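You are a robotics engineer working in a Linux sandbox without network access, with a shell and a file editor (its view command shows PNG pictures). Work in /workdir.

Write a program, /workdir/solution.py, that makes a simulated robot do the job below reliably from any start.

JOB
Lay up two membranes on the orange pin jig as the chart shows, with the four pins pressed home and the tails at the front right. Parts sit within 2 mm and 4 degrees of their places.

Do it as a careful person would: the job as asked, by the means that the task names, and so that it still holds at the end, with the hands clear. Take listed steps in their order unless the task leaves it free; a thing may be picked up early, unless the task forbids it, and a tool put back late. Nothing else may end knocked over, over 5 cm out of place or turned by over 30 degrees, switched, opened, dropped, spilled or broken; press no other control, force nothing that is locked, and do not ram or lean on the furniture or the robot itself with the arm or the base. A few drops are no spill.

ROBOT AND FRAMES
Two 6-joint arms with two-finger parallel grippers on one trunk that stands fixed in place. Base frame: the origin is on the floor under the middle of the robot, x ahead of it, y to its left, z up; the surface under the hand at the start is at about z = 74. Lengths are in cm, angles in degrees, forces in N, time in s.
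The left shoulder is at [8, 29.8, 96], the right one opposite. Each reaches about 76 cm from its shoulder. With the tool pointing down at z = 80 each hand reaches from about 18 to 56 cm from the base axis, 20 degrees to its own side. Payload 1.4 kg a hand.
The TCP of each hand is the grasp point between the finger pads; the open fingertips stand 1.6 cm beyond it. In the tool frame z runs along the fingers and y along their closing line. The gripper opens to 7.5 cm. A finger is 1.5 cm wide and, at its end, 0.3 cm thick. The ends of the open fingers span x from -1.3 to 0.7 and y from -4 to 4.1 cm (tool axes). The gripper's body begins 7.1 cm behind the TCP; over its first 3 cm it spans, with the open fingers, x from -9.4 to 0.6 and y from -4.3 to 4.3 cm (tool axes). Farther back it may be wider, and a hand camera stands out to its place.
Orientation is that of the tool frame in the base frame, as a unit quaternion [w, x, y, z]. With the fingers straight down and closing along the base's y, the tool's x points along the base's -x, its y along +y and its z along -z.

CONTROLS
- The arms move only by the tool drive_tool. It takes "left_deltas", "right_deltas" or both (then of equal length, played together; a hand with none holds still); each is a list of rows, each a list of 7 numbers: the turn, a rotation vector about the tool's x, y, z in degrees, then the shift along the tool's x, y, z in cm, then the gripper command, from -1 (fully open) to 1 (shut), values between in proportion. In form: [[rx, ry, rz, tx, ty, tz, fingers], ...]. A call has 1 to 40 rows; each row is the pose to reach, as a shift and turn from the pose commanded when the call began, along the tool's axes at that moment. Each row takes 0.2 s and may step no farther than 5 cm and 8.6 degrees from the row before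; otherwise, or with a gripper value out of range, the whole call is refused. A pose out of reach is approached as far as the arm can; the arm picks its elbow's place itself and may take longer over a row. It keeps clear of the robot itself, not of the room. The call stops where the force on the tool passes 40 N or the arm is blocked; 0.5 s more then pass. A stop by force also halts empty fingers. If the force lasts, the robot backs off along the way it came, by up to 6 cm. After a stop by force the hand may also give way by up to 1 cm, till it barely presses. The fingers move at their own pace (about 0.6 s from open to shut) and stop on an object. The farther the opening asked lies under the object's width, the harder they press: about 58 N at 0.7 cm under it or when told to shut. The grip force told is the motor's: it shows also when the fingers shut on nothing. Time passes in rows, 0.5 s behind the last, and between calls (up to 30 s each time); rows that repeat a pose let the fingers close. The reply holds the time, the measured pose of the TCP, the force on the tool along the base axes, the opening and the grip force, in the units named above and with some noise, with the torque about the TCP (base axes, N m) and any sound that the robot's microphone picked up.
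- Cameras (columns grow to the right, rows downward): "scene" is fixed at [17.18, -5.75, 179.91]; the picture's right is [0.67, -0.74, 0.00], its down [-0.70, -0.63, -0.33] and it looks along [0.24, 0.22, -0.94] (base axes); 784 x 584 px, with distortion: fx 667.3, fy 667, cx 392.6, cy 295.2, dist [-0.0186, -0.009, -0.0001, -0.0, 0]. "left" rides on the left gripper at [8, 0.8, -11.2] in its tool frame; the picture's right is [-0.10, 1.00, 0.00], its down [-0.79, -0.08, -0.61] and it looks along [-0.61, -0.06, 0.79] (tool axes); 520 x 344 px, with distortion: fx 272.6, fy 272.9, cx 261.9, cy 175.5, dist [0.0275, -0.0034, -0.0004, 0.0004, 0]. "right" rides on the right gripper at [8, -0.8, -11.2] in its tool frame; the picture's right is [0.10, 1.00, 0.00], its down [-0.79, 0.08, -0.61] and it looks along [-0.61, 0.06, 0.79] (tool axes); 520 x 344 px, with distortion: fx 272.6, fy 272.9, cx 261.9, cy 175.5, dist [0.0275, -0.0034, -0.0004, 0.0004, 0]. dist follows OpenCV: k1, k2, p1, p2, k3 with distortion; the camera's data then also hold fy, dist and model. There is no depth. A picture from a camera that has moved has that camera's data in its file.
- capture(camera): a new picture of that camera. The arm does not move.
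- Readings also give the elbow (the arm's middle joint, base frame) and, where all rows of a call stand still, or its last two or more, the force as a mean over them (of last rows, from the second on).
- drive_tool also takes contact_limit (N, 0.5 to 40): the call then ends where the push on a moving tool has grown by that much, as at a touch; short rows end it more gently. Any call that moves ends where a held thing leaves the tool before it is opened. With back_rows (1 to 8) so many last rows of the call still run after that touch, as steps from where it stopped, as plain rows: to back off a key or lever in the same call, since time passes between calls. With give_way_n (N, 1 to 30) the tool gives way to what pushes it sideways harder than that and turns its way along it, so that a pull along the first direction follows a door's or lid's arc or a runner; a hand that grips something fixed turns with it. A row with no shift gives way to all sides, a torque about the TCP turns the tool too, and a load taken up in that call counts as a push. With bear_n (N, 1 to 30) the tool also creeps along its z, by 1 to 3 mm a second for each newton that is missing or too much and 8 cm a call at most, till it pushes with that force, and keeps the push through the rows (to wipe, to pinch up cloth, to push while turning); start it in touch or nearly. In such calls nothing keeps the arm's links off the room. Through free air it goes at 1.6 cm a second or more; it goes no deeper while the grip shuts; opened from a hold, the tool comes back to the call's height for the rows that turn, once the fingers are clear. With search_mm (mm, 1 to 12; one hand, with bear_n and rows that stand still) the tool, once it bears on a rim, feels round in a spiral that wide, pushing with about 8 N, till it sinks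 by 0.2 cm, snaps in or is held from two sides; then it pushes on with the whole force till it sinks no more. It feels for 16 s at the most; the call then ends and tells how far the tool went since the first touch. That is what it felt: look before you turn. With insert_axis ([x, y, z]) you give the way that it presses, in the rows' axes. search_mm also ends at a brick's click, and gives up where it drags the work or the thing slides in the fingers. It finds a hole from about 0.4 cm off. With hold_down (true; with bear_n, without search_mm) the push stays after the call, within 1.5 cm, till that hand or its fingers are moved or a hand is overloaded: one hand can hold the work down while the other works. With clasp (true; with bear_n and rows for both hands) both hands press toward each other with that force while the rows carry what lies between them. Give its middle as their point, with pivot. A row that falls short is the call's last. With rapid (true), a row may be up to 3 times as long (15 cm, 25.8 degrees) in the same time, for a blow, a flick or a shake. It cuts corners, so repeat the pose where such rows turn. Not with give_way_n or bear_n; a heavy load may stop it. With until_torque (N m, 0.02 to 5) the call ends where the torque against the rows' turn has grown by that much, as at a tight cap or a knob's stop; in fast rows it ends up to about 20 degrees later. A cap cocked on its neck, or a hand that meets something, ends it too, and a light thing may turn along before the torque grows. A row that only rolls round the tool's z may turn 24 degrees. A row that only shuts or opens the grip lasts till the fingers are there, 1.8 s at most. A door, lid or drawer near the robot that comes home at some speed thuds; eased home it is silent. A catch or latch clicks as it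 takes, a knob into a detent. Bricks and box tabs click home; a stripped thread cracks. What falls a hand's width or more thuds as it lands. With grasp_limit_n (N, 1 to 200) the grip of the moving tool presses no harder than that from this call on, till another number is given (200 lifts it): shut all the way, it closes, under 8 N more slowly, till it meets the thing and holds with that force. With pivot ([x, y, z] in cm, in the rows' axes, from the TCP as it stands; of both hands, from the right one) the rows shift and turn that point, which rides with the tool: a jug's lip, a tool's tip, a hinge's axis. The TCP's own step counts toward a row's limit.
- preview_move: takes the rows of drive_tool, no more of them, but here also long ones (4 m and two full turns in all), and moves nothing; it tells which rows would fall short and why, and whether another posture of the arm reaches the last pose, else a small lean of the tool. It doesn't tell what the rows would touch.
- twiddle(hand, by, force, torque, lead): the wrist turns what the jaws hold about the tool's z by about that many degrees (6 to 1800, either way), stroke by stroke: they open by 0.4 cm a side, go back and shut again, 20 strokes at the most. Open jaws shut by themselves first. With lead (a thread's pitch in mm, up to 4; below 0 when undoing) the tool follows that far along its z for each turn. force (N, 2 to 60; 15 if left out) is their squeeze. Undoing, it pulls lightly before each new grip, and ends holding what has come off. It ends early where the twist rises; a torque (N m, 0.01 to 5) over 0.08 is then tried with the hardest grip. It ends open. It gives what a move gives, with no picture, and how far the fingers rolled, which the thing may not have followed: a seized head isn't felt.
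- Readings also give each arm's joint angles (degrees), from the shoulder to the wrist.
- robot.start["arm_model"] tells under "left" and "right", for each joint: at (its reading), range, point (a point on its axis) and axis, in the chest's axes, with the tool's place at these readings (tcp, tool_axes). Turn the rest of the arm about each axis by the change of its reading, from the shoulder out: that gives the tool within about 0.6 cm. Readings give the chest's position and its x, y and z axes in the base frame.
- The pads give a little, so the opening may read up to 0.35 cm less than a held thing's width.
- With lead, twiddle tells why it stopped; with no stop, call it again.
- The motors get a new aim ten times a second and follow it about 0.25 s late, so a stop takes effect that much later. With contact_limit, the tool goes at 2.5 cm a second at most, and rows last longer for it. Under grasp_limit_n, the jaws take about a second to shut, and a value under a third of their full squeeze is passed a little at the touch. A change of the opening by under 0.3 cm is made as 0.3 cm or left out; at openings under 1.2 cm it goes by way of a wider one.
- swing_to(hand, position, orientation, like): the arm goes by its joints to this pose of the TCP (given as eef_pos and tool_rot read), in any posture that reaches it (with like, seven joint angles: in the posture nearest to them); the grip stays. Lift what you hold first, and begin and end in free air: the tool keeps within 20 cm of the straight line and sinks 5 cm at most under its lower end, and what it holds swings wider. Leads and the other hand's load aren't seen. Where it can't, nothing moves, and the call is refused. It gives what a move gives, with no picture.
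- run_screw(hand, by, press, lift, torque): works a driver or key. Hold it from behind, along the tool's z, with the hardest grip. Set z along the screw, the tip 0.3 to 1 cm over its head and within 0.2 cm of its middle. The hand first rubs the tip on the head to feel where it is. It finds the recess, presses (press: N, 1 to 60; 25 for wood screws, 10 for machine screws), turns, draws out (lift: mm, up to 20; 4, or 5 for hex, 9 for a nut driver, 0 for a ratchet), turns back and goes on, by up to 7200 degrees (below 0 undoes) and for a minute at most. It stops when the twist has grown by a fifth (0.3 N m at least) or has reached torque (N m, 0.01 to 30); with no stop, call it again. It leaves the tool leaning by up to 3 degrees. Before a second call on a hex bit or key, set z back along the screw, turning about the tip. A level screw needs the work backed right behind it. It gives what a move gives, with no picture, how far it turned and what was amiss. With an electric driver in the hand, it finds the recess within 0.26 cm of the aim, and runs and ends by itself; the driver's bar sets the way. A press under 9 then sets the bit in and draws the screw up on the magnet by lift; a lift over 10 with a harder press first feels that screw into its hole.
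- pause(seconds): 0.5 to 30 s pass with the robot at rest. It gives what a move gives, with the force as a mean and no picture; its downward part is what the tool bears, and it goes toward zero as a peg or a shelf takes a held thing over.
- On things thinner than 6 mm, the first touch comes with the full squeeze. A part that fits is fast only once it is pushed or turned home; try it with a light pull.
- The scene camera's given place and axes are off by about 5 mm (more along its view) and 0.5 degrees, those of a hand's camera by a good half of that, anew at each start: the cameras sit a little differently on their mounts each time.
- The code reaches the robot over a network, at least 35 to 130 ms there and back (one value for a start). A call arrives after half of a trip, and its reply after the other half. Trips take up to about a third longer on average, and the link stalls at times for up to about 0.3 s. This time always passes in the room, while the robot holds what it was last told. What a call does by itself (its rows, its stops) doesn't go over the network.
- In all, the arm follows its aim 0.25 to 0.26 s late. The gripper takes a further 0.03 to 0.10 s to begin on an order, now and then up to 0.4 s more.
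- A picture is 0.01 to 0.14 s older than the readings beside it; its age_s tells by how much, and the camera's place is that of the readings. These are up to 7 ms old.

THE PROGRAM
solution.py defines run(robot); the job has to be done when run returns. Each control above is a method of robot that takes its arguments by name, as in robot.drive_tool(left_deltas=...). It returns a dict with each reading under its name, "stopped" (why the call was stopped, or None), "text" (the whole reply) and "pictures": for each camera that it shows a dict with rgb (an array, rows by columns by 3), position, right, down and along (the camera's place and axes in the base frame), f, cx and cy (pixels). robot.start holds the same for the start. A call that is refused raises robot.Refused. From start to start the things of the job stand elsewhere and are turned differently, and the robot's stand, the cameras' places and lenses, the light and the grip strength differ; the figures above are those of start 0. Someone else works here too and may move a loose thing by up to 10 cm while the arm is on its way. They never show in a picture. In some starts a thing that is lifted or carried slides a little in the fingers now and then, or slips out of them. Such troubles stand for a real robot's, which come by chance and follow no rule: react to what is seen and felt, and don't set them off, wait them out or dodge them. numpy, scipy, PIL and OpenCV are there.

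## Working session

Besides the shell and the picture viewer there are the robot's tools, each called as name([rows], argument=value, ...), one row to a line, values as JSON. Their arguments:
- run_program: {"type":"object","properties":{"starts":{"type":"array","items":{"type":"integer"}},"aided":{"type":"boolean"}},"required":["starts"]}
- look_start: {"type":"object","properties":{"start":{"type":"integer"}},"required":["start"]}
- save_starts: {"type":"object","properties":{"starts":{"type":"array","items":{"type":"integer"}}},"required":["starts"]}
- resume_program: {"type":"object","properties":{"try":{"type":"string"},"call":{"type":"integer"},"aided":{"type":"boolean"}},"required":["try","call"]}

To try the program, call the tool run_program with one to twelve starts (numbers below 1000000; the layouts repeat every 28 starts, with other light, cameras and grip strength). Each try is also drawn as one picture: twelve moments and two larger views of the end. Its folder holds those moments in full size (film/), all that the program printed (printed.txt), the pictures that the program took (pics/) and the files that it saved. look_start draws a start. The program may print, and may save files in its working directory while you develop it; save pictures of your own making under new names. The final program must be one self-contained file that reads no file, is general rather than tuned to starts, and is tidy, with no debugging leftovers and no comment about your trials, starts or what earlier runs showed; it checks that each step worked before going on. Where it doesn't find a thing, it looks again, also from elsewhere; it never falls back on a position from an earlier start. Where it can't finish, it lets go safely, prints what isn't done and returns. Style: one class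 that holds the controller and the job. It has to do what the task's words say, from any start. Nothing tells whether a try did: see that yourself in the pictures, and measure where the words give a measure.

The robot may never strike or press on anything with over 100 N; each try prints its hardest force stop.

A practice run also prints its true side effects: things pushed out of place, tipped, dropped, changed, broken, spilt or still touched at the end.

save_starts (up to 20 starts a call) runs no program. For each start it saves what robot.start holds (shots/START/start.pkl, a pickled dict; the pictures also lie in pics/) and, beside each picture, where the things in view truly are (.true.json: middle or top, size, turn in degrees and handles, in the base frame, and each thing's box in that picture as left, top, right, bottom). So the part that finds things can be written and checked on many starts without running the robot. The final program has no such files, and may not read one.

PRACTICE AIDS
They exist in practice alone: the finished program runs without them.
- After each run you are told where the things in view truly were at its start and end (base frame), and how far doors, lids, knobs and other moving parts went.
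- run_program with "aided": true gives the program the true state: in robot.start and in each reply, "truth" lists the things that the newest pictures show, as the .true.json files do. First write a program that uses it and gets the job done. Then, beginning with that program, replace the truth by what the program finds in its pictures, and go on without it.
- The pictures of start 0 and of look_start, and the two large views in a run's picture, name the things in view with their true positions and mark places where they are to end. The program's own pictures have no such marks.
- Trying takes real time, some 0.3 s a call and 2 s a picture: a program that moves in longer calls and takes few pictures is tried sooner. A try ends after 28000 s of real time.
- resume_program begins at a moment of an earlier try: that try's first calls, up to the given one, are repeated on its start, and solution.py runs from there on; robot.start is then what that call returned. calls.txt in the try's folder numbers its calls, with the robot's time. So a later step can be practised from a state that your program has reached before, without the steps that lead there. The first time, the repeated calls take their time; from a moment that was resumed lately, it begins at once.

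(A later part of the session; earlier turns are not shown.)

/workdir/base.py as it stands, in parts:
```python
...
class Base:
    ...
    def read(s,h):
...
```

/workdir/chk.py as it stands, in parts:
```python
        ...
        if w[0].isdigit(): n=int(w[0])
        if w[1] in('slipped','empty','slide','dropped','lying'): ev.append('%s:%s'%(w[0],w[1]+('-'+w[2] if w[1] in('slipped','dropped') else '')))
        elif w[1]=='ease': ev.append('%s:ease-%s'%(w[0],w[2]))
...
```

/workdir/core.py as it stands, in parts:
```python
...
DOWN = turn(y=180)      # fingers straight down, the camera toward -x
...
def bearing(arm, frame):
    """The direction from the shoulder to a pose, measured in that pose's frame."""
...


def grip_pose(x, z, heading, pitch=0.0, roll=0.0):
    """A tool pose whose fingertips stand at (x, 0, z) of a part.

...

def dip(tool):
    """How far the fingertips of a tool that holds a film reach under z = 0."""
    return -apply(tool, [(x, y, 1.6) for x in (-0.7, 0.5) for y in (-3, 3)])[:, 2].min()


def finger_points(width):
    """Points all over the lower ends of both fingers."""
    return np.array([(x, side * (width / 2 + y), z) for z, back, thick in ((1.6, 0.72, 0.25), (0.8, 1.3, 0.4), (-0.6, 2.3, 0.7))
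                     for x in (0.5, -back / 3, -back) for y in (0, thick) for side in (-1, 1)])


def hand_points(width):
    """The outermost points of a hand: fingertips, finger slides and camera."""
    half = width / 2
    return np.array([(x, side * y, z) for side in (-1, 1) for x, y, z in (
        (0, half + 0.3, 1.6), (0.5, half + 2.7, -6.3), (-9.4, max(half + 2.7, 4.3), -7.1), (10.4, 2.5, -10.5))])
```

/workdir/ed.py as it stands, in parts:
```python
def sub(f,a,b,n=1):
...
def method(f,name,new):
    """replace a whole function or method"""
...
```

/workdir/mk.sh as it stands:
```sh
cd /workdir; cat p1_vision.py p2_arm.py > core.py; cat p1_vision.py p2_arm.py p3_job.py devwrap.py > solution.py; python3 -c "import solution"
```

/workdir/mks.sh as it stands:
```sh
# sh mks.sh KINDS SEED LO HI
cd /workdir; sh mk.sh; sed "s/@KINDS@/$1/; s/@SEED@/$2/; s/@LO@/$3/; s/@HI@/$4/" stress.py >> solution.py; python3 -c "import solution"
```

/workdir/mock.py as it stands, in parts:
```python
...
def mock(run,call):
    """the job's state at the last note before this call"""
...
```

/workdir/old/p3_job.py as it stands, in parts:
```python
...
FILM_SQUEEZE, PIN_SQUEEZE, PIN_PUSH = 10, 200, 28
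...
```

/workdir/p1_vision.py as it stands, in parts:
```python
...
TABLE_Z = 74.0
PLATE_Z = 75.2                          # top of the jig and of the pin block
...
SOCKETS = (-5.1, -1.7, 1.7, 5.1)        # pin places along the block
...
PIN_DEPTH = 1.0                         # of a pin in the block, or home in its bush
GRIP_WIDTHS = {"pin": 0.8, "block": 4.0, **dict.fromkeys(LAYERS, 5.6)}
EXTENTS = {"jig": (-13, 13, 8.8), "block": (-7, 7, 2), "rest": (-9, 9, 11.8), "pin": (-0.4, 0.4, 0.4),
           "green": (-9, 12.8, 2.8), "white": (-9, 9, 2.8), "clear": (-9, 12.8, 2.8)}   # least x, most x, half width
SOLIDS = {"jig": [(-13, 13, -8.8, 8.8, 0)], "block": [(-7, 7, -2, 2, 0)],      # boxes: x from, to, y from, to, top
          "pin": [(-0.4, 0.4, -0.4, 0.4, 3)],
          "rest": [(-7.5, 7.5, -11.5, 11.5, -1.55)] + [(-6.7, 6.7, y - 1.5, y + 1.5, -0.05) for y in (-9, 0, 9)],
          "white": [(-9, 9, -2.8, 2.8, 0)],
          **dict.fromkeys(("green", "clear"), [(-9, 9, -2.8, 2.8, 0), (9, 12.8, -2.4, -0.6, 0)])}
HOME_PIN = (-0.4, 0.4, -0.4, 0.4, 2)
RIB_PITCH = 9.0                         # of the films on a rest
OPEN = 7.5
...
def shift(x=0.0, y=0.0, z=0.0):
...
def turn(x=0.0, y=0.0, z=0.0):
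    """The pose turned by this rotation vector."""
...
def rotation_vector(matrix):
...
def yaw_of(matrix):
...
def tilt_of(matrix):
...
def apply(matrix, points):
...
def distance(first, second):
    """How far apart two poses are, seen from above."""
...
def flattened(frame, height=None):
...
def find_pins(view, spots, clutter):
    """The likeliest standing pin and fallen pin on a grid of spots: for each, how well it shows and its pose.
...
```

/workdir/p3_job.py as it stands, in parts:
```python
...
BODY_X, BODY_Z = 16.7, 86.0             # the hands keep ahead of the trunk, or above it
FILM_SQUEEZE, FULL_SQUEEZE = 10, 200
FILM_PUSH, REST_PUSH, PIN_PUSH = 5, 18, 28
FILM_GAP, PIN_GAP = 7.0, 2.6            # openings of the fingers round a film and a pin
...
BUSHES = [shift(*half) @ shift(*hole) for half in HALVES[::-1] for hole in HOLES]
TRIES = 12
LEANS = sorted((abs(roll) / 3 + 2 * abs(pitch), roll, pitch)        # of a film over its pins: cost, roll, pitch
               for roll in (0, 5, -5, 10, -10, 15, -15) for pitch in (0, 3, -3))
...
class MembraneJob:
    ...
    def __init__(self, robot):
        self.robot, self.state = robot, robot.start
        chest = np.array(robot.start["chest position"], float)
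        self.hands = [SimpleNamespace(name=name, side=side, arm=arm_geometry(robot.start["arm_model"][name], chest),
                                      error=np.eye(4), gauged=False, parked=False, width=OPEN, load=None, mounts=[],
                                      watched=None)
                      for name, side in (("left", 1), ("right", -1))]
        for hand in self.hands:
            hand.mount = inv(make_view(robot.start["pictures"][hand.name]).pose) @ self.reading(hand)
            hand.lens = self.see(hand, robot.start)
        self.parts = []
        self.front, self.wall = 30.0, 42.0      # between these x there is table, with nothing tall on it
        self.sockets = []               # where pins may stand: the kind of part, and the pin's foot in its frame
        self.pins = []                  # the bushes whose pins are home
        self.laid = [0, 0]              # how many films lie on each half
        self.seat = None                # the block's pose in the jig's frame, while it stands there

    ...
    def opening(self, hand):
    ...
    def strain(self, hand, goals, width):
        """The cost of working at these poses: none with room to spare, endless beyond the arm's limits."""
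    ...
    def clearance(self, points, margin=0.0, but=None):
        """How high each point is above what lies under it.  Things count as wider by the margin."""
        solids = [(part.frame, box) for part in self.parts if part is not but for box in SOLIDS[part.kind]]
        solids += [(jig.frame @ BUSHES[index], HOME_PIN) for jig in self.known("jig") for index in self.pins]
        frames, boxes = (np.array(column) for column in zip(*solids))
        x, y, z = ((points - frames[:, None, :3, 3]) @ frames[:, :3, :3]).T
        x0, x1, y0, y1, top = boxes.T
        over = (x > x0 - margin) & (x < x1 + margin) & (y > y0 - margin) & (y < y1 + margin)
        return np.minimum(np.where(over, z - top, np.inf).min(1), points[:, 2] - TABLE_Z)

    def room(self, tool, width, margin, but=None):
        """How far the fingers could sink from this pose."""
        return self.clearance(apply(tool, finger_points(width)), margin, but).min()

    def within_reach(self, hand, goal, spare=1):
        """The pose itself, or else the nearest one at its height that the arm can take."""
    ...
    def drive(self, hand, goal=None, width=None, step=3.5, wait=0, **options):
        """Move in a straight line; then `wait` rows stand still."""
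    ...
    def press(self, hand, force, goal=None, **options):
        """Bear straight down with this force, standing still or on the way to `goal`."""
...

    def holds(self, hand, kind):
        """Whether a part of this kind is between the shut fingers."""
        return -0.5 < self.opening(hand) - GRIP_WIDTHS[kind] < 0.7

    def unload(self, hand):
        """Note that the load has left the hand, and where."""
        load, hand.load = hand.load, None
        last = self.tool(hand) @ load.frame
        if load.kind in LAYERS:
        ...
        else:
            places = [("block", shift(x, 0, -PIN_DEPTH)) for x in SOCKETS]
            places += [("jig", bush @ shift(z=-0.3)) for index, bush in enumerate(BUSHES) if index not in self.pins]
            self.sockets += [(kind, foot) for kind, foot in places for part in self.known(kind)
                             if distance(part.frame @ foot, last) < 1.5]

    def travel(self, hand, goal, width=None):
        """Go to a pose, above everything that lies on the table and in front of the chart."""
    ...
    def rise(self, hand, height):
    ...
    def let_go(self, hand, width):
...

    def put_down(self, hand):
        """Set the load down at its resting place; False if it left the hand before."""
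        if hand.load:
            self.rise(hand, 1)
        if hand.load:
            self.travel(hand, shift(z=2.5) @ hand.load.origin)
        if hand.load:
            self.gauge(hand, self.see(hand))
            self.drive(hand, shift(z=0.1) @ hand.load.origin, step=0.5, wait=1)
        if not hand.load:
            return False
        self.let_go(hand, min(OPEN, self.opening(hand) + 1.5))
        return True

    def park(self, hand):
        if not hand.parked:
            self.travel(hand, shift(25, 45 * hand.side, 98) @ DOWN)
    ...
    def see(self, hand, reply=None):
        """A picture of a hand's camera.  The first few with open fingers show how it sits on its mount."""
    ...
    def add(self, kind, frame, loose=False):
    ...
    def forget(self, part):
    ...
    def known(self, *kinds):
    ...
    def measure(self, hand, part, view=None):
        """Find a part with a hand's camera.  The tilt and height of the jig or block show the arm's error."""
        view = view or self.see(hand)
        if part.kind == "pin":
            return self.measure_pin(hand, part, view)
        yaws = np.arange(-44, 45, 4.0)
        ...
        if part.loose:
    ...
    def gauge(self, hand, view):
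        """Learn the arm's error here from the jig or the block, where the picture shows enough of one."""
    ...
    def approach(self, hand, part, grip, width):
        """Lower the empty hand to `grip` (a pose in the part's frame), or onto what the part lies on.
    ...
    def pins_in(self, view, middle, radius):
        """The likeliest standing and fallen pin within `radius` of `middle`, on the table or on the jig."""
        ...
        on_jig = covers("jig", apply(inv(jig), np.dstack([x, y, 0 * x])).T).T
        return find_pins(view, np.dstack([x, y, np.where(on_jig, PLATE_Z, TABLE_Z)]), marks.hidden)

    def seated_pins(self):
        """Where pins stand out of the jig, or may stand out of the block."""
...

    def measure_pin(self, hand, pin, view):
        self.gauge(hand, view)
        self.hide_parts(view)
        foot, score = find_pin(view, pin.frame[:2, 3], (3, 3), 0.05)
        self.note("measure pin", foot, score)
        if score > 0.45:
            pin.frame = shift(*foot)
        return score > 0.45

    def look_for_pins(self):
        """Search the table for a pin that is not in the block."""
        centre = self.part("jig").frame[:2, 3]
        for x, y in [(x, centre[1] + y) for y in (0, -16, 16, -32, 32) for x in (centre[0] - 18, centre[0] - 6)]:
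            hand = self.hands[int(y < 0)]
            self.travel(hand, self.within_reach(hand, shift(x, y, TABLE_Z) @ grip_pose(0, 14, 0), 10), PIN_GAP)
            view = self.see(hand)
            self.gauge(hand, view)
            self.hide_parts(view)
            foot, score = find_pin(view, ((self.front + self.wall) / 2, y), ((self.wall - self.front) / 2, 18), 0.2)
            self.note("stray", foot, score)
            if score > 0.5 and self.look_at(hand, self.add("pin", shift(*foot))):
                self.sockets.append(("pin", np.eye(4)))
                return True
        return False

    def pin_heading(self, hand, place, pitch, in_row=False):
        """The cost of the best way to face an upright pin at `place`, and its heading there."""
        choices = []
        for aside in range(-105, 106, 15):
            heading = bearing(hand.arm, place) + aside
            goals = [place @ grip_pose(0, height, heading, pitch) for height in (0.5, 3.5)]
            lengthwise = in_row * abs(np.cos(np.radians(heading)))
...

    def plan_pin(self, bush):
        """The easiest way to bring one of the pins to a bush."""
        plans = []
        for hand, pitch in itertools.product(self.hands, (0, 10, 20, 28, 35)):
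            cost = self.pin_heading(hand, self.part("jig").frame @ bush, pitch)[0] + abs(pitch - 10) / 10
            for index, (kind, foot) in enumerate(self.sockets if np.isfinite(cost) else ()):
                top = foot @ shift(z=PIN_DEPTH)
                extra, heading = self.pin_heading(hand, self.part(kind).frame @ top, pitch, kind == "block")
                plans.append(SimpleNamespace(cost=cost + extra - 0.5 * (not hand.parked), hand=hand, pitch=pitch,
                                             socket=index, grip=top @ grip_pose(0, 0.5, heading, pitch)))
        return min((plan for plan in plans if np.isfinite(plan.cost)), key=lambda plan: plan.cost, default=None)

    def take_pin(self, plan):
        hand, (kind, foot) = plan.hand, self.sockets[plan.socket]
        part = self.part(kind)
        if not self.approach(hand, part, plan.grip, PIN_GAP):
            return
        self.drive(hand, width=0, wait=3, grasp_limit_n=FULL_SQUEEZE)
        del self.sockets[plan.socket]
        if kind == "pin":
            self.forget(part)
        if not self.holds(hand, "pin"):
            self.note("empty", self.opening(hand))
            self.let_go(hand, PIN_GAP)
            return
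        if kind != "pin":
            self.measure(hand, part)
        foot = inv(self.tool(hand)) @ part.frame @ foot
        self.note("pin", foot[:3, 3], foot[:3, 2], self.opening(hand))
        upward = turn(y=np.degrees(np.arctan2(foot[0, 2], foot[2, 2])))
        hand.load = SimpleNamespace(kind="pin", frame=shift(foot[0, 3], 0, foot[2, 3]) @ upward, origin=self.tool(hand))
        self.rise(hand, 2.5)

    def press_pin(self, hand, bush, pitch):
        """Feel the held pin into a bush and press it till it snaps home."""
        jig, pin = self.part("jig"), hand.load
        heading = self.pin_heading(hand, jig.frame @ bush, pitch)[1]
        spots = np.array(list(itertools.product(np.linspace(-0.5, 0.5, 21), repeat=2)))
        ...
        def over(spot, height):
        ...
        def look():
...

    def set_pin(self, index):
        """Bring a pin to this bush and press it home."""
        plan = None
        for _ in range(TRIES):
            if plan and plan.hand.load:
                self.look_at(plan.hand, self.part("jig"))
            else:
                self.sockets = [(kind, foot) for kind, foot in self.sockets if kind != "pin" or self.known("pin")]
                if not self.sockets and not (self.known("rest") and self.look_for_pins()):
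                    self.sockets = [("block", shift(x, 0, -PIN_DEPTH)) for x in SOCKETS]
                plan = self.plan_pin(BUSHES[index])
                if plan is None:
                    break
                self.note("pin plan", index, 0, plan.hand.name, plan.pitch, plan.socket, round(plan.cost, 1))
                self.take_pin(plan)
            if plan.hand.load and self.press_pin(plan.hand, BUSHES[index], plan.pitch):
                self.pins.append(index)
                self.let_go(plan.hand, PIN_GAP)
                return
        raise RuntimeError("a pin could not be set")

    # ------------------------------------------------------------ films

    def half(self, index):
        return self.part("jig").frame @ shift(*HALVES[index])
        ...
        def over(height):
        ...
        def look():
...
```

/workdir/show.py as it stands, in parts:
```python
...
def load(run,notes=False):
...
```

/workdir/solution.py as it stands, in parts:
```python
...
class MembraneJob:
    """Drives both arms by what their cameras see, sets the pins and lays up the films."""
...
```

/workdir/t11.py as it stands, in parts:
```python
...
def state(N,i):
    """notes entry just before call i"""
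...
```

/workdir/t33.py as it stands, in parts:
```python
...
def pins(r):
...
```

View /workdir/pics/a.png

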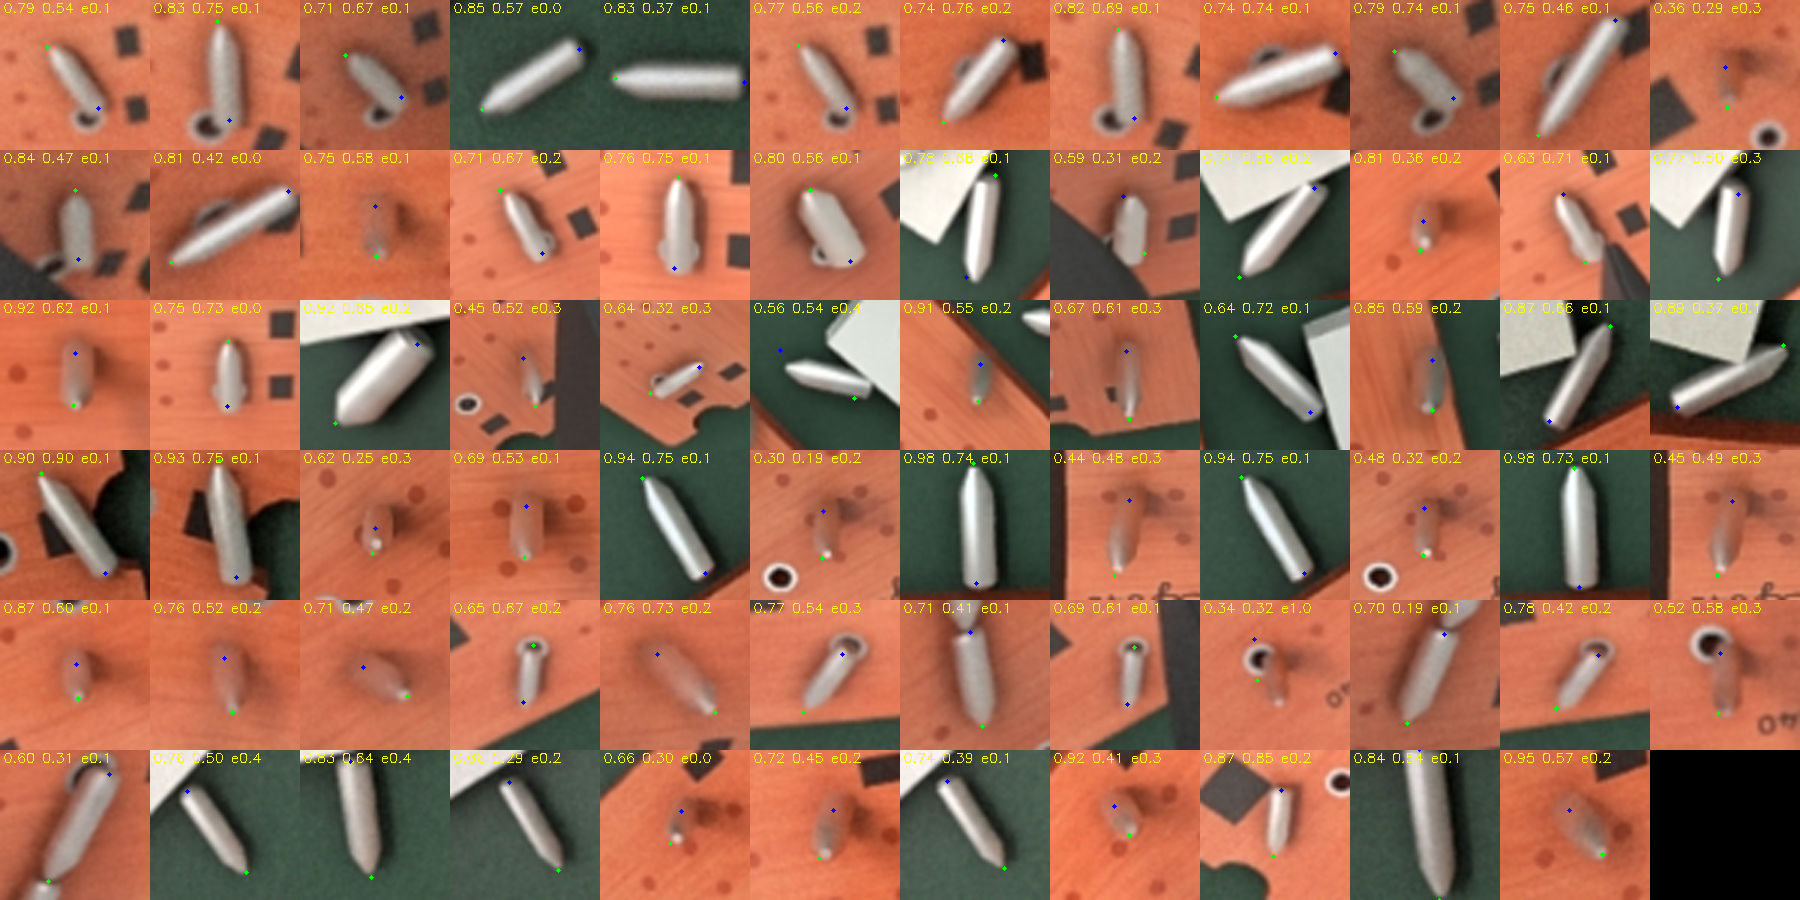

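```bash
cd /workdir; python3 - <<'E'
from ed import *
sub(V,'''"pin": (-0.4, 0.4, 0.4),
           "green"''','''"pin": (-0.4, 0.4, 0.4),
           "green"''')
sub(V,'''          "pin": [(-0.4, 0.4, -0.4, 0.4, 3)],
''','''          "pin": [(-0.4, 0.4, -0.4, 0.4, 3)], "fallen": [(-1.5, 1.5, -0.4, 0.4, 0.8)],
''')
sub(V,"HOME_PIN = (","SEATED_PIN = (")
sub(J,'''        solids += [(jig.frame @ BUSHES[index], HOME_PIN) for jig in self.known("jig") for index in self.pins]
''','''        solids += [(frame, SEATED_PIN) for frame in self.seated_pins()]
''')
method(A,'dip','''def dip(tool, half=3.0):
    """How far the fingertips, at this half opening, reach under z = 0."""
    return -apply(tool, [(x, y, 1.6) for x in (-0.7, 0.5) for y in (-half, half)])[:, 2].min()
''')
sub(A,"def dip(tool, half=3.0):\n    \"\"\"How far the fingertips, at this half opening, reach under z = 0.\"\"\"\n    return -apply(tool, [(x, y, 1.6) for x in (-0.7, 0.5) for y in (-half, half)])","def dip(tool):\n    \"\"\"How far the fingertips reach under z = 0, at the opening that holds a film.\"\"\"\n    return -apply(tool, [(x, y, 1.6) for x in (-0.7, 0.5) for y in (-3, 3)])")
method(A,'finger_points','''def finger_points(width):
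    """Points all over the lower ends of both fingers."""
    sections = ((1.6, 0.72, 0.25), (0.8, 1.3, 0.4), (-0.6, 2.3, 0.7))       # z, how far back, how thick
    return np.array([(x, side * (width / 2 + y), z) for z, back, thick in sections
                     for x in (0.5, -back / 3, -back) for y in (0, thick) for side in (-1, 1)])


def body_points():
    """Points along the edges that come lowest when a hand with a narrow opening leans far over."""
    edges = ((-3.2, 1.6, -1.8), (-5.3, 1.6, -3.6), (-7.4, 1.6, -5.3), (-9.4, 4.3, -7.1), (8, 2.5, -9), (10.4, 2.5, -10.5))
    return np.array([(x, y, z) for x, half, z in edges for y in np.linspace(-half, half, 5)])
''')
sub(J,'''TRIES = 12
''','''CLEAN_SPOTS = [shift(-1.2, y) for y in (1.3, -3, -6, 5)]            # on the jig, away from its marks and bushes
FOOT = shift(-1.5, 0, 0.4) @ turn(y=90)                             # of a fallen pin, with z toward its point
TRIES = 12
''')
sub(J,'''        self.sockets = []               # where pins may stand: the kind of part, and the pin's foot in its frame
''','''        self.sockets = list(SOCKETS)    # those that may still hold a pin
        self.lost = None                # where a pin has left the hand
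''')
sub(J,'''            places = [("block", shift(x, 0, -PIN_DEPTH)) for x in SOCKETS]
            places += [("jig", bush @ shift(z=-0.3)) for index, bush in enumerate(BUSHES) if index not in self.pins]
            self.sockets += [(kind, foot) for kind, foot in places for part in self.known(kind)
                             if distance(part.frame @ foot, last) < 1.5]
''','''            self.lost = shift(*last[:2, 3], PLATE_Z)
''')
sub(J,'''        self.sockets = [("block", shift(x, 0, -PIN_DEPTH)) for x in SOCKETS]

''','''
''')
method(J,'put_down','''    def put_down(self, hand):
        """Set the load down at its resting place, a pin by touch."""
        if hand.load:
            self.rise(hand, 1)
        if hand.load:
            self.travel(hand, shift(z=5) @ hand.load.origin)
        for height in (2, 0.7 if hand.load and hand.load.kind == "pin" else 0.1):
            if hand.load:
                self.gauge(hand, self.see(hand))
                self.drive(hand, shift(z=height) @ hand.load.origin, step=0.6, wait=1)
        if hand.load and hand.load.kind == "pin":
            self.press(hand, TOUCH, wait=8)
            self.note("set down", self.tool(hand)[:3, 3], (self.tool(hand) @ hand.load.frame)[:3, 3] if hand.load else 0, (self.tool(hand) @ hand.load.frame)[:3, 2] if hand.load else 0, self.state[hand.name + "_force"])
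        if hand.load:
            self.let_go(hand, min(OPEN, self.opening(hand) + 1.5))
''')
s=open(J).read().replace('FILM_PUSH','TOUCH'); open(J,'w').write(s)
sub(J,'''        if part.kind == "pin":
            return self.measure_pin(hand, part, view)''','''        if part.kind in ("pin", "fallen"):
            return self.measure_pin(hand, part, view)''')
method(J,'look_at','''    def view_of(self, hand, frame, aside, height):
        """A picture of a place from this height, with the camera turned aside by so much."""
        above = flattened(frame) @ turn(z=bearing(hand.arm, frame)) @ shift(-2)
        self.travel(hand, self.within_reach(hand, above @ grip_pose(0, height, aside, 10), 14), OPEN)
        return self.see(hand)

    def look_at(self, hand, part):
        """Measure a part from a good height and give the picture; forget the part if it is not there."""
        for aside, height in ((0, 12), (35, 15), (-35, 15)):
            view = self.view_of(hand, part.frame, aside, height)
            if self.measure(hand, part, view):
                return view
        self.forget(part)
        if part.kind == "jig":
            hand.error, hand.gauged = np.eye(4), False
        return None

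    def nearer_hand(self, frame):
        return min(self.hands, key=lambda hand: distance(frame, shift(*hand.arm.base)))
''')
sub(J,'''        return find_pins(view, np.dstack([x, y, np.where(on_jig, PLATE_Z, TABLE_Z)]), marks.hidden)
''','''        return find_pins(view, np.dstack([x, y, np.where(on_jig, PLATE_Z, TABLE_Z)]), marks.hidden)
''')
method(J,'measure_pin','''    def measure_pin(self, hand, pin, view):
        self.gauge(hand, view)
        score, frame = self.pins_in(view, pin.frame[:2, 3], (2.5, 2.5))[pin.kind]
        self.note("measure " + pin.kind, "%.2f" % score, frame[:3, 3], "%.0f" % yaw_of(frame))
        if score < 0.33:
            return False
        jig, turned = self.part("jig").frame, (inv(pin.frame) @ frame)[0, 0] < 0
        pin.frame = frame @ turn(z=180 * (turned and not self.on_clean_spot(frame)))
        for bush in BUSHES if pin.kind == "pin" else ():
            if distance(jig @ bush, frame) < 0.45:
                pin.frame = shift(*(jig @ bush)[:2, 3], PLATE_Z - 0.3)
        return True

    def on_clean_spot(self, frame):
        return any(distance(self.part("jig").frame @ spot, frame) < 2 for spot in CLEAN_SPOTS)

    def examine(self, place):
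        """Look at a place from two sides; note a pin there, standing or fallen, if both pictures agree on one."""
        hand, looks = self.nearer_hand(place), []
        for aside in (-35, 35):
            view = self.view_of(hand, place, aside, 7)
            self.gauge(hand, view)
            looks.append({kind: (score, inv(self.part("jig").frame) @ frame)
                          for kind, (score, frame) in self.pins_in(view, place[:2, 3], (5, 5)).items()})
        merits = {kind: (looks[0][kind][0] + looks[1][kind][0]) / 2
                  - 0.15 * min(2, distance(looks[0][kind][1], looks[1][kind][1])) for kind in looks[0]}
        kind = max(merits, key=merits.get)
        _, frame = max((look[kind] for look in looks), key=lambda entry: entry[0])
        self.note("examine", kind, np.array(list(merits.values())), (self.part("jig").frame @ frame)[:3, 3], "%.0f" % yaw_of(self.part("jig").frame @ frame))
        return merits[kind] > 0.27 and bool(self.add(kind, self.part("jig").frame @ frame, loose=True))
''')
method(J,'look_for_pins','''    def look_for_pin(self):
        """Search for a pin where it left the hand, then all over the table; if it isn't seen, try the block again."""
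        lost, self.lost = self.lost, None
        if lost is not None and self.examine(lost):
            return
        centre = self.part("jig").frame[:2, 3]
        for aside, ahead in itertools.product((0,) if self.sockets else (0, -16, 16, -32, 32), (-20, -9, 0)):
            place = shift(*centre + (ahead, aside), TABLE_Z)
            hand = self.nearer_hand(place)
            self.travel(hand, self.within_reach(hand, place @ grip_pose(0, 13, 0), 10), PIN_GAP)
            view = self.see(hand)
            self.gauge(hand, view)
            score, frame = max(self.pins_in(view, place[:2, 3] + (5, 0), (18, 18)).values(), key=lambda fit: fit[0])
            self.note("stray", frame[:3, 3], "%.2f" % score)
            if score > 0.4 and self.examine(frame):
                return
        if lost is None or not self.sockets:
            self.sockets = list(SOCKETS)
        else:
            self.sockets += [x for x in SOCKETS if x not in self.sockets
                             and distance(self.part("block").frame @ shift(x), lost) < 2]

    def low_strain(self, hand, tool, pin):
        """The cost of a pose at a fallen pin, with the fingertips on the ground and the hand leaning far over."""
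        cost = self.strain(hand, [tool, shift(z=4) @ tool], PIN_GAP)
        if np.isfinite(cost):
            gap = self.clearance(apply(tool, body_points()), 1, pin).min()
            rooms = [self.room(tool, width, margin, pin) for width, margin in ((1, 0), (PIN_GAP, 0), (PIN_GAP, 0.6))]
            cost += np.inf if gap < 0.4 or rooms[0] < -0.2 else 6 * (rooms[1] < -0.2) + 2 * (rooms[2] < -0.2) + 1 / gap
        return cost

    def plan_fallen(self, pin):
        """How to take a fallen pin: cost, hand, grip, and the tool's pose at which to let it go.

        With the hand leaning far back, and then far forward, the pin is stood on its foot.  For that
        it is first laid on a clean spot, where its point shows well, and turned to suit."""
        def grip(x, heading, pitch):
            tool = grip_pose(x, 0, heading, pitch)
            return shift(z=dip(tool)) @ tool

        tipping, plans = grip(-0.3, 0, -40), []
        places = [self.part("jig").frame @ spot @ turn(z=yaw) for spot in CLEAN_SPOTS for yaw in range(0, 360, 15)]
        if self.on_clean_spot(pin.frame):
            for hand, end in itertools.product(self.hands, places @ inv(FOOT) @ tipping):
                cost = self.low_strain(hand, pin.frame @ tipping, pin) + self.low_strain(hand, end, pin)
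                plans.append((cost + distance(end, pin.frame) / 10, hand, tipping, end))
        costs = [min(self.low_strain(hand, place @ tipping, pin) for hand in self.hands) for place in places]
        for hand, x, heading, pitch in itertools.product(self.hands, (0, -0.8, 0.7), (0, 180), (0, 15, 30, -15)):
            plain = grip(x, heading, pitch)
            cost = 6 + abs(x) + abs(pitch) / 15 + self.low_strain(hand, pin.frame @ plain, pin)
            plans += [(cost + costs[index] + self.strain(hand, [places[index] @ plain], PIN_GAP), hand, plain,
                       places[index] @ plain) for index in np.argsort(costs)[:30]]
        return min(plans, key=lambda plan: plan[0])

    def move_fallen(self, pin):
        """Stand a fallen pin up, or bring it a step nearer to that."""
        cost, hand, grip, end = self.plan_fallen(pin)
        self.note("lying", hand.name, "%.1f" % cost, grip[:3, 3], "tilt %.0f" % tilt_of(grip @ DOWN), end[:3, 3], "%.0f" % tilt_of(end @ DOWN))
        if np.isinf(cost):
            raise RuntimeError("a pin has fallen where it can't be gripped")
        if self.approach(hand, pin, shift(z=0.35) @ grip, PIN_GAP):
            self.shut_on_ground(hand, PIN_SQUEEZE)
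            self.forget(pin)
            self.note("gripped", self.opening(hand), (inv(pin.frame @ grip) @ self.tool(hand))[:3, 3], rotation_vector(inv(pin.frame @ grip) @ self.tool(hand)))
            hand.load = SimpleNamespace(kind="pin", frame=inv(grip) @ FOOT, origin=end)
            self.put_down(hand)
''')
sub(J,"FILM_SQUEEZE, FULL_SQUEEZE = 10, 200","FILM_SQUEEZE, PIN_SQUEEZE, FULL_SQUEEZE = 10, 25, 200")
sub(J,'''    def holds(self''','''    def shut_on_ground(self, hand, squeeze):
        """Shut the fingers with their tips sliding over what is under them."""
        self.press(hand, TOUCH, wait=6)
        self.press(hand, TOUCH, width=0, wait=6, grasp_limit_n=squeeze)

    def holds(self''')
sub(J,'''            self.press(hand, TOUCH, wait=6)
            self.press(hand, TOUCH, width=0, wait=6, grasp_limit_n=FILM_SQUEEZE)
''','''            self.shut_on_ground(hand, FILM_SQUEEZE)
''')
method(J,'pin_heading','''    def pin_heading(self, hand, place, pitch, part=None):
        """The cost of the best way to face an upright pin at `place` (of a part, if given), and its heading there."""
        choices = []
        for aside in range(-105, 106, 15):
            heading = bearing(hand.arm, place) + aside
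            goals = [place @ grip_pose(0, height, heading, pitch) for height in (0.5, 3.5)]
            cost = abs(aside) / 90 + self.strain(hand, goals, PIN_GAP)
            if part and part.kind == "block":
                cost += abs(np.cos(np.radians(heading)))
            elif part:
                cost += 10 * (self.room(goals[0], PIN_GAP, 0.3, part) < 0)
            choices.append((cost, heading))
        return min(choices)
''')
method(J,'plan_pin','''    def plan_pin(self, bush):
        """The easiest way to bring a pin to a bush; one that stands loose comes before those in the block."""
        sources = [(pin, 0, shift(z=PIN_DEPTH)) for pin in self.known("pin")]
        plans, sources = [], sources or [(self.part("block"), x, shift(x)) for x in self.sockets]
        for hand, pitch in itertools.product(self.hands, (0, 10, 20, 28, 35)):
            cost = self.pin_heading(hand, self.part("jig").frame @ bush, pitch)[0] + abs(pitch - 10) / 10
            for part, socket, waist in sources if np.isfinite(cost) else ():
                extra, heading = self.pin_heading(hand, part.frame @ waist, pitch, part)
                plans.append(SimpleNamespace(cost=cost + extra - 0.5 * (not hand.parked), hand=hand, pitch=pitch,
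                                             part=part, socket=socket, grip=waist @ grip_pose(0, 0.5, heading, pitch)))
        return min((plan for plan in plans if np.isfinite(plan.cost)), key=lambda plan: plan.cost, default=None)
''')
method(J,'take_pin','''    def take_pin(self, plan):
        """Grip a standing pin and lift it."""
        hand, part = plan.hand, plan.part
        if not self.approach(hand, part, plan.grip, PIN_GAP):
            return
        self.drive(hand, width=0, wait=3, grasp_limit_n=FULL_SQUEEZE)
        if part.kind == "block":
            self.sockets.remove(plan.socket)
            self.measure(hand, part)
        else:
            self.forget(part)
        if not self.holds(hand, "pin"):
            self.note("empty", self.opening(hand))
            self.lost = part.frame if part.kind == "pin" else None
            self.let_go(hand, PIN_GAP)
            return
        foot = part.frame @ shift(plan.socket, 0, -PIN_DEPTH * (part.kind == "block"))
        held = inv(self.tool(hand)) @ foot
        self.note("pin", held[:3, 3], held[:3, 2], self.opening(hand))
        held = shift(held[0, 3], 0, held[2, 3]) @ turn(y=np.degrees(np.arctan2(held[0, 2], held[2, 2])))
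        spot = self.part("jig").frame @ CLEAN_SPOTS[0]
        spot = spot @ turn(z=self.pin_heading(hand, spot, plan.pitch)[1])
        hand.load = SimpleNamespace(kind="pin", frame=held, origin=spot @ inv(held))
        self.rise(hand, 2.5)
''')
method(J,'set_pin','''    def set_pin(self, index):
        """Bring a pin to this bush and press it home."""
        for _ in range(2 * TRIES):
            if self.lost is not None or not (self.sockets or self.known("pin", "fallen")):
                self.look_for_pin()
            if self.known("fallen"):
                self.move_fallen(self.part("fallen"))
                continue
            plan = self.plan_pin(BUSHES[index])
            if plan is None:
                break
            hand = plan.hand
            self.note("pin plan", index, plan.part.kind, hand.name, plan.pitch, plan.socket, round(plan.cost, 1))
            self.take_pin(plan)
            if hand.load and self.press_pin(hand, BUSHES[index], plan.pitch):
                self.pins.append(index)
                self.let_go(hand, PIN_GAP)
                self.lost = None
                return
            if hand.load:
                self.put_down(hand)
                self.look_at(hand, self.part("jig"))
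        raise RuntimeError("a pin could not be set")
''')
sub('chk.py',"'lying')","'lying','examine')")
sub('chk.py',"w[1] in('slipped','dropped')","w[1] in('slipped','dropped','examine')")
E
grep -n "put_down" p3_job.py; sh mk.sh; cat > t35.py <<'E'
from mock import *
import time
for r in ('34_0','34_4','34_7','34_9','34_13','34_18'):
    job,L,N=mock(r,30); job.sockets=list(SOCKETS)[:2]; job.pins=[0,1]
    J=job.part('jig').frame
    for y in (0,):
      out=[]
      for yaw in range(0,360,45):
        p=job.add('fallen',J@shift(6,-5)@turn(z=yaw)); t=time.time(); c,h,g,e=job.plan_fallen(p); t=time.time()-t
        p.frame=e@inv(g); c2,h2,g2,e2=job.plan_fallen(p); job.forget(p)
        out.append('%.1f%s>%s y%.0f %.1f%s t%.0f'%(c,h.name[0],(inv(J)@p.frame)[1,3].round(1),yaw_of(p.frame),c2,h2.name[0],tilt_of(e2@DOWN)))
      print(r,J[:2,3],'%.1fs'%t,' | '.join(out))
E
python3 t35.py
```

```text
185:    def put_down(self, hand):
517:                self.put_down(hand)
722:            self.put_down(hand)
842:                self.put_down(hand)
1011:            self.put_down(hand)
1053:            self.put_down(hand)
34_0 [47.2  18.34] 0.3s 7.3l>1.3 y90 1.8l t50 | 7.3l>1.3 y90 1.8l t50 | 7.3l>1.3 y90 1.8l t50 | 7.3l>1.3 y90 1.8l t50 | 7.3l>1.3 y90 1.8l t50 | 7.3l>1.3 y90 1.8l t50 | 7.3l>1.3 y90 1.8l t50 | 7.3l>1.3 y90 1.8l t50
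34_4 [38.54 18.66] 0.3s 7.3l>1.3 y-90 1.6l t50 | 7.3l>1.3 y-90 1.6l t50 | 7.3l>1.3 y-90 1.6l t50 | 7.3l>1.3 y-90 1.6l t50 | 7.3l>1.3 y-90 1.6l t50 | 7.3l>1.3 y-90 1.6l t50 | 7.3l>1.3 y-90 1.6l t50 | 7.3l>1.3 y-90 1.6l t50
34_7 [49.53 10.52] 0.3s 7.3l>-6.0 y-135 1.6l t50 | 8.2l>-6.0 y-135 1.6l t50 | 7.6l>-6.0 y-135 1.6l t50 | 7.3l>-6.0 y-135 1.6l t50 | 7.3l>-6.0 y-135 1.6l t50 | 8.2l>-6.0 y-135 1.6l t50 | 7.6l>-6.0 y-135 1.6l t50 | 7.3l>-6.0 y-135 1.6l t50
34_9 [50.99  6.56] 0.3s 8.2l>-6.0 y-126 1.6l t50 | 8.2l>-6.0 y-126 1.6l t50 | 8.2l>-6.0 y-126 1.6l t50 | 7.3l>-3.0 y-141 1.6l t50 | 8.2l>-3.0 y-141 1.6l t50 | 8.2l>-3.0 y-141 1.6l t50 | 8.2l>-3.0 y-141 1.6l t50 | 7.3l>-6.0 y-126 1.6l t50
34_13 [48.69  3.65] 0.3s 8.3l>-3.0 y-135 1.6l t50 | 7.3r>-6.0 y-60 1.6r t50 | 7.7r>-6.0 y-60 1.6r t50 | 7.3l>-6.0 y75 1.6l t50 | 7.4r>-6.0 y-60 1.6r t50 | 7.3r>-6.0 y-60 1.6r t50 | 8.3l>-6.0 y75 1.6l t50 | 7.3l>1.3 y-135 1.6l t50
34_18 [43.85 13.33] 0.3s 7.3l>1.3 y-106 1.6l t50 | 7.3l>1.3 y-106 1.6l t50 | 7.3l>1.3 y-106 1.6l t50 | 7.3l>1.3 y-106 1.6l t50 | 7.3l>1.3 y-106 1.6l t50 | 7.3l>1.3 y-106 1.6l t50 | 7.3l>1.3 y-106 1.6l t50 | 7.3l>1.3 y-106 1.6l t50
```

```bash
cd /workdir; cat > mkp.sh <<'E'
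cd /workdir; sh mks.sh '("pin",)' $1 $2 $3; echo "MembraneJob.waiting=lambda s,k:[]; MembraneJob.jig_is_turned=lambda s:False" >> solution.py; python3 -c "import solution"
E
sh mkp.sh 0 2 16
```

```text
(no output)
```

run_program(starts=[0,9,13], aided=true)

```text
start 0: the program ran to its end; ended at 1277 s after 917 calls; force stops 0; side effects: none; picture: runs/035_start0/film.png
truly, at the start (base frame, cm): pin jig middle [48.5, 19.0, 74.6], turned -90.0 degrees; clear keypad film middle [38.9, 49.0, 76.0], turned -115.0 degrees; green keypad film middle [47.1, 45.2, 76.0], turned -115.0 degrees; white spacer film middle [56.0, 43.1, 76.0], turned -115.0 degrees; white spacer film middle [39.4, -14.5, 76.0], turned -80.0 degrees; clear keypad film middle [48.6, -14.8, 76.0], turned -80.0 degrees; green keypad film middle [57.5, -13.2, 76.0], turned -80.0 degrees; register pin middle [31.4, 26.9, 75.7], turned -90.0 degrees; register pin middle [31.4, 23.5, 75.7], turned -90.0 degrees; register pin middle [31.4, 20.1, 75.7], turned -90.0 degrees; register pin middle [31.4, 16.7, 75.7], turned -90.0 degrees; pin block middle [31.4, 21.8, 74.6], turned -90.0 degrees; film rest middle [47.9, 46.9, 75.0], turned -115.0 degrees; film rest middle [48.3, -12.9, 75.0], turned -80.0 degrees
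truly, at the end (base frame, cm): pin jig middle [48.8, 18.7, 74.6], turned -91.0 degrees; clear keypad film middle [38.9, 49.0, 76.0], turned -115.0 degrees; green keypad film middle [47.1, 45.2, 76.0], turned -115.0 degrees; white spacer film middle [56.0, 43.1, 76.0], turned -115.0 degrees; white spacer film middle [39.4, -14.5, 76.0], turned -80.0 degrees; clear keypad film middle [48.6, -14.8, 76.0], turned -80.0 degrees; green keypad film middle [57.5, -13.2, 76.0], turned -80.0 degrees; register pin middle [54.4, 27.7, 75.7], turned -82.0 degrees; register pin middle [54.2, 11.9, 75.7], turned 52.0 degrees; register pin middle [46.0, 27.9, 75.7], turned -128.0 degrees; register pin middle [45.8, 12.1, 75.7], turned -97.0 degrees; film rest middle [47.9, 46.9, 75.0], turned -115.0 degrees; pin block middle [31.6, 22.2, 74.6], turned -90.0 degrees; digital scale tare button middle [56.2, -70.5, 97.9], slid to -0.0 (shut 0.0, open 0.2); digital scale middle [64.8, -65.0, 96.9], turned -90.0 degrees
truly, parts that move: digital scale tare button slides from 0 (shut) to 2 (open) mm: -0 at the start, -0 to -0 on the way, -0 at the end

start 9: the program ran to its end; ended at 337 s after 244 calls; force stops 0; side effects: none; picture: runs/035_start9/film.png
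truly, at the start (base frame, cm): pin jig middle [51.5, 10.2, 74.6], turned -80.0 degrees; clear keypad film middle [38.5, 37.1, 76.0], turned -86.0 degrees; green keypad film middle [47.5, 37.7, 76.0], turned -86.0 degrees; white spacer film middle [56.4, 40.2, 76.0], turned -86.0 degrees; white spacer film middle [39.1, -19.0, 76.0], turned -87.0 degrees; clear keypad film middle [48.1, -20.4, 76.0], turned -87.0 degrees; green keypad film middle [57.1, -19.9, 76.0], turned -87.0 degrees; register pin middle [35.5, 5.4, 75.7], turned -92.0 degrees; register pin middle [35.4, 2.0, 75.7], turned -92.0 degrees; register pin middle [35.3, -1.4, 75.7], turned -92.0 degrees; register pin middle [35.2, -4.8, 75.7], turned -92.0 degrees; pin block middle [35.4, 0.3, 74.6], turned -92.0 degrees; film rest middle [48.0, -18.5, 75.0], turned -87.0 degrees; film rest middle [47.4, 39.6, 75.0], turned -86.0 degrees; lay-up chart middle [76.1, 13.5, 87.3], turned -89.0 degrees
truly, at the end (base frame, cm): pin jig middle [52.0, 10.0, 74.6], turned -78.0 degrees; clear keypad film middle [38.5, 37.1, 76.0], turned -86.0 degrees; green keypad film middle [47.5, 37.7, 76.0], turned -86.0 degrees; white spacer film middle [39.1, -19.0, 76.0], turned -87.0 degrees; clear keypad film middle [48.1, -20.4, 76.0], turned -87.0 degrees; green keypad film middle [57.1, -19.9, 76.0], turned -87.0 degrees; register pin middle [35.6, 5.5, 75.7], turned -92.0 degrees; register pin middle [43.3, 2.0, 74.4], turned 173.0 degrees; register pin middle [35.3, -1.3, 75.7], turned -92.0 degrees; register pin middle [35.2, -4.7, 75.7], turned -92.0 degrees; film rest middle [47.4, 39.6, 75.0], turned -86.0 degrees; film rest middle [48.0, -18.5, 75.0], turned -87.0 degrees
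truly, parts that move: door lever turns from 0 (shut) to 40 (open) degrees: -0 at the start, -0 to -0 on the way, -0 at the end
Not finished: a pin could not be set

start 13: the program ran to its end; ended at 907 s after 657 calls; force stops 0; side effects: none; picture: runs/035_start13/film.png
truly, at the start (base frame, cm): pin jig middle [48.5, 4.0, 74.6], turned -90.0 degrees; clear keypad film middle [39.0, 32.7, 76.0], turned -75.0 degrees; green keypad film middle [47.7, 35.0, 76.0], turned -75.0 degrees; white spacer film middle [55.9, 39.2, 76.0], turned -75.0 degrees; white spacer film middle [35.2, -30.6, 76.0], turned -71.0 degrees; clear keypad film middle [44.4, -29.5, 76.0], turned -71.0 degrees; green keypad film middle [52.9, -26.6, 76.0], turned -71.0 degrees; register pin middle [32.8, 11.4, 75.7], turned -82.0 degrees; register pin middle [33.3, 8.1, 75.7], turned -82.0 degrees; register pin middle [33.8, 4.7, 75.7], turned -82.0 degrees; register pin middle [34.2, 1.4, 75.7], turned -82.0 degrees; pin block middle [33.5, 6.4, 74.6], turned -82.0 degrees; film rest middle [43.7, -27.7, 75.0], turned -71.0 degrees; door lever middle [8.9, 72.2, 102.1], turned to -0.0 degrees (shut 0.0, open 40.0); film rest middle [47.2, 36.9, 75.0], turned -75.0 degrees
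truly, at the end (base frame, cm): pin jig middle [48.8, 4.0, 74.6], turned -89.0 degrees; clear keypad film middle [39.0, 32.7, 76.0], turned -75.0 degrees; green keypad film middle [47.7, 35.0, 76.0], turned -75.0 degrees; white spacer film middle [55.9, 39.2, 76.0], turned -75.0 degrees; white spacer film middle [35.2, -30.6, 76.0], turned -71.0 degrees; clear keypad film middle [44.4, -29.5, 76.0], turned -71.0 degrees; green keypad film middle [52.9, -26.6, 76.0], turned -71.0 degrees; register pin middle [45.8, 13.1, 75.7], turned -103.0 degrees; register pin middle [54.2, 13.2, 75.7], turned -112.0 degrees; register pin middle [45.9, -2.7, 75.7], turned 50.0 degrees; register pin middle [54.3, -2.6, 75.7], turned 157.0 degrees; door lever middle [8.9, 72.2, 102.1], turned to -0.0 degrees (shut 0.0, open 40.0); film rest middle [47.2, 36.9, 75.0], turned -75.0 degrees; film rest middle [43.7, -27.7, 75.0], turned -71.0 degrees
truly, parts that move: door lever turns from 0 (shut) to 40 (open) degrees: -0 at the start, -0 to -0 on the way, -0 at the end
```

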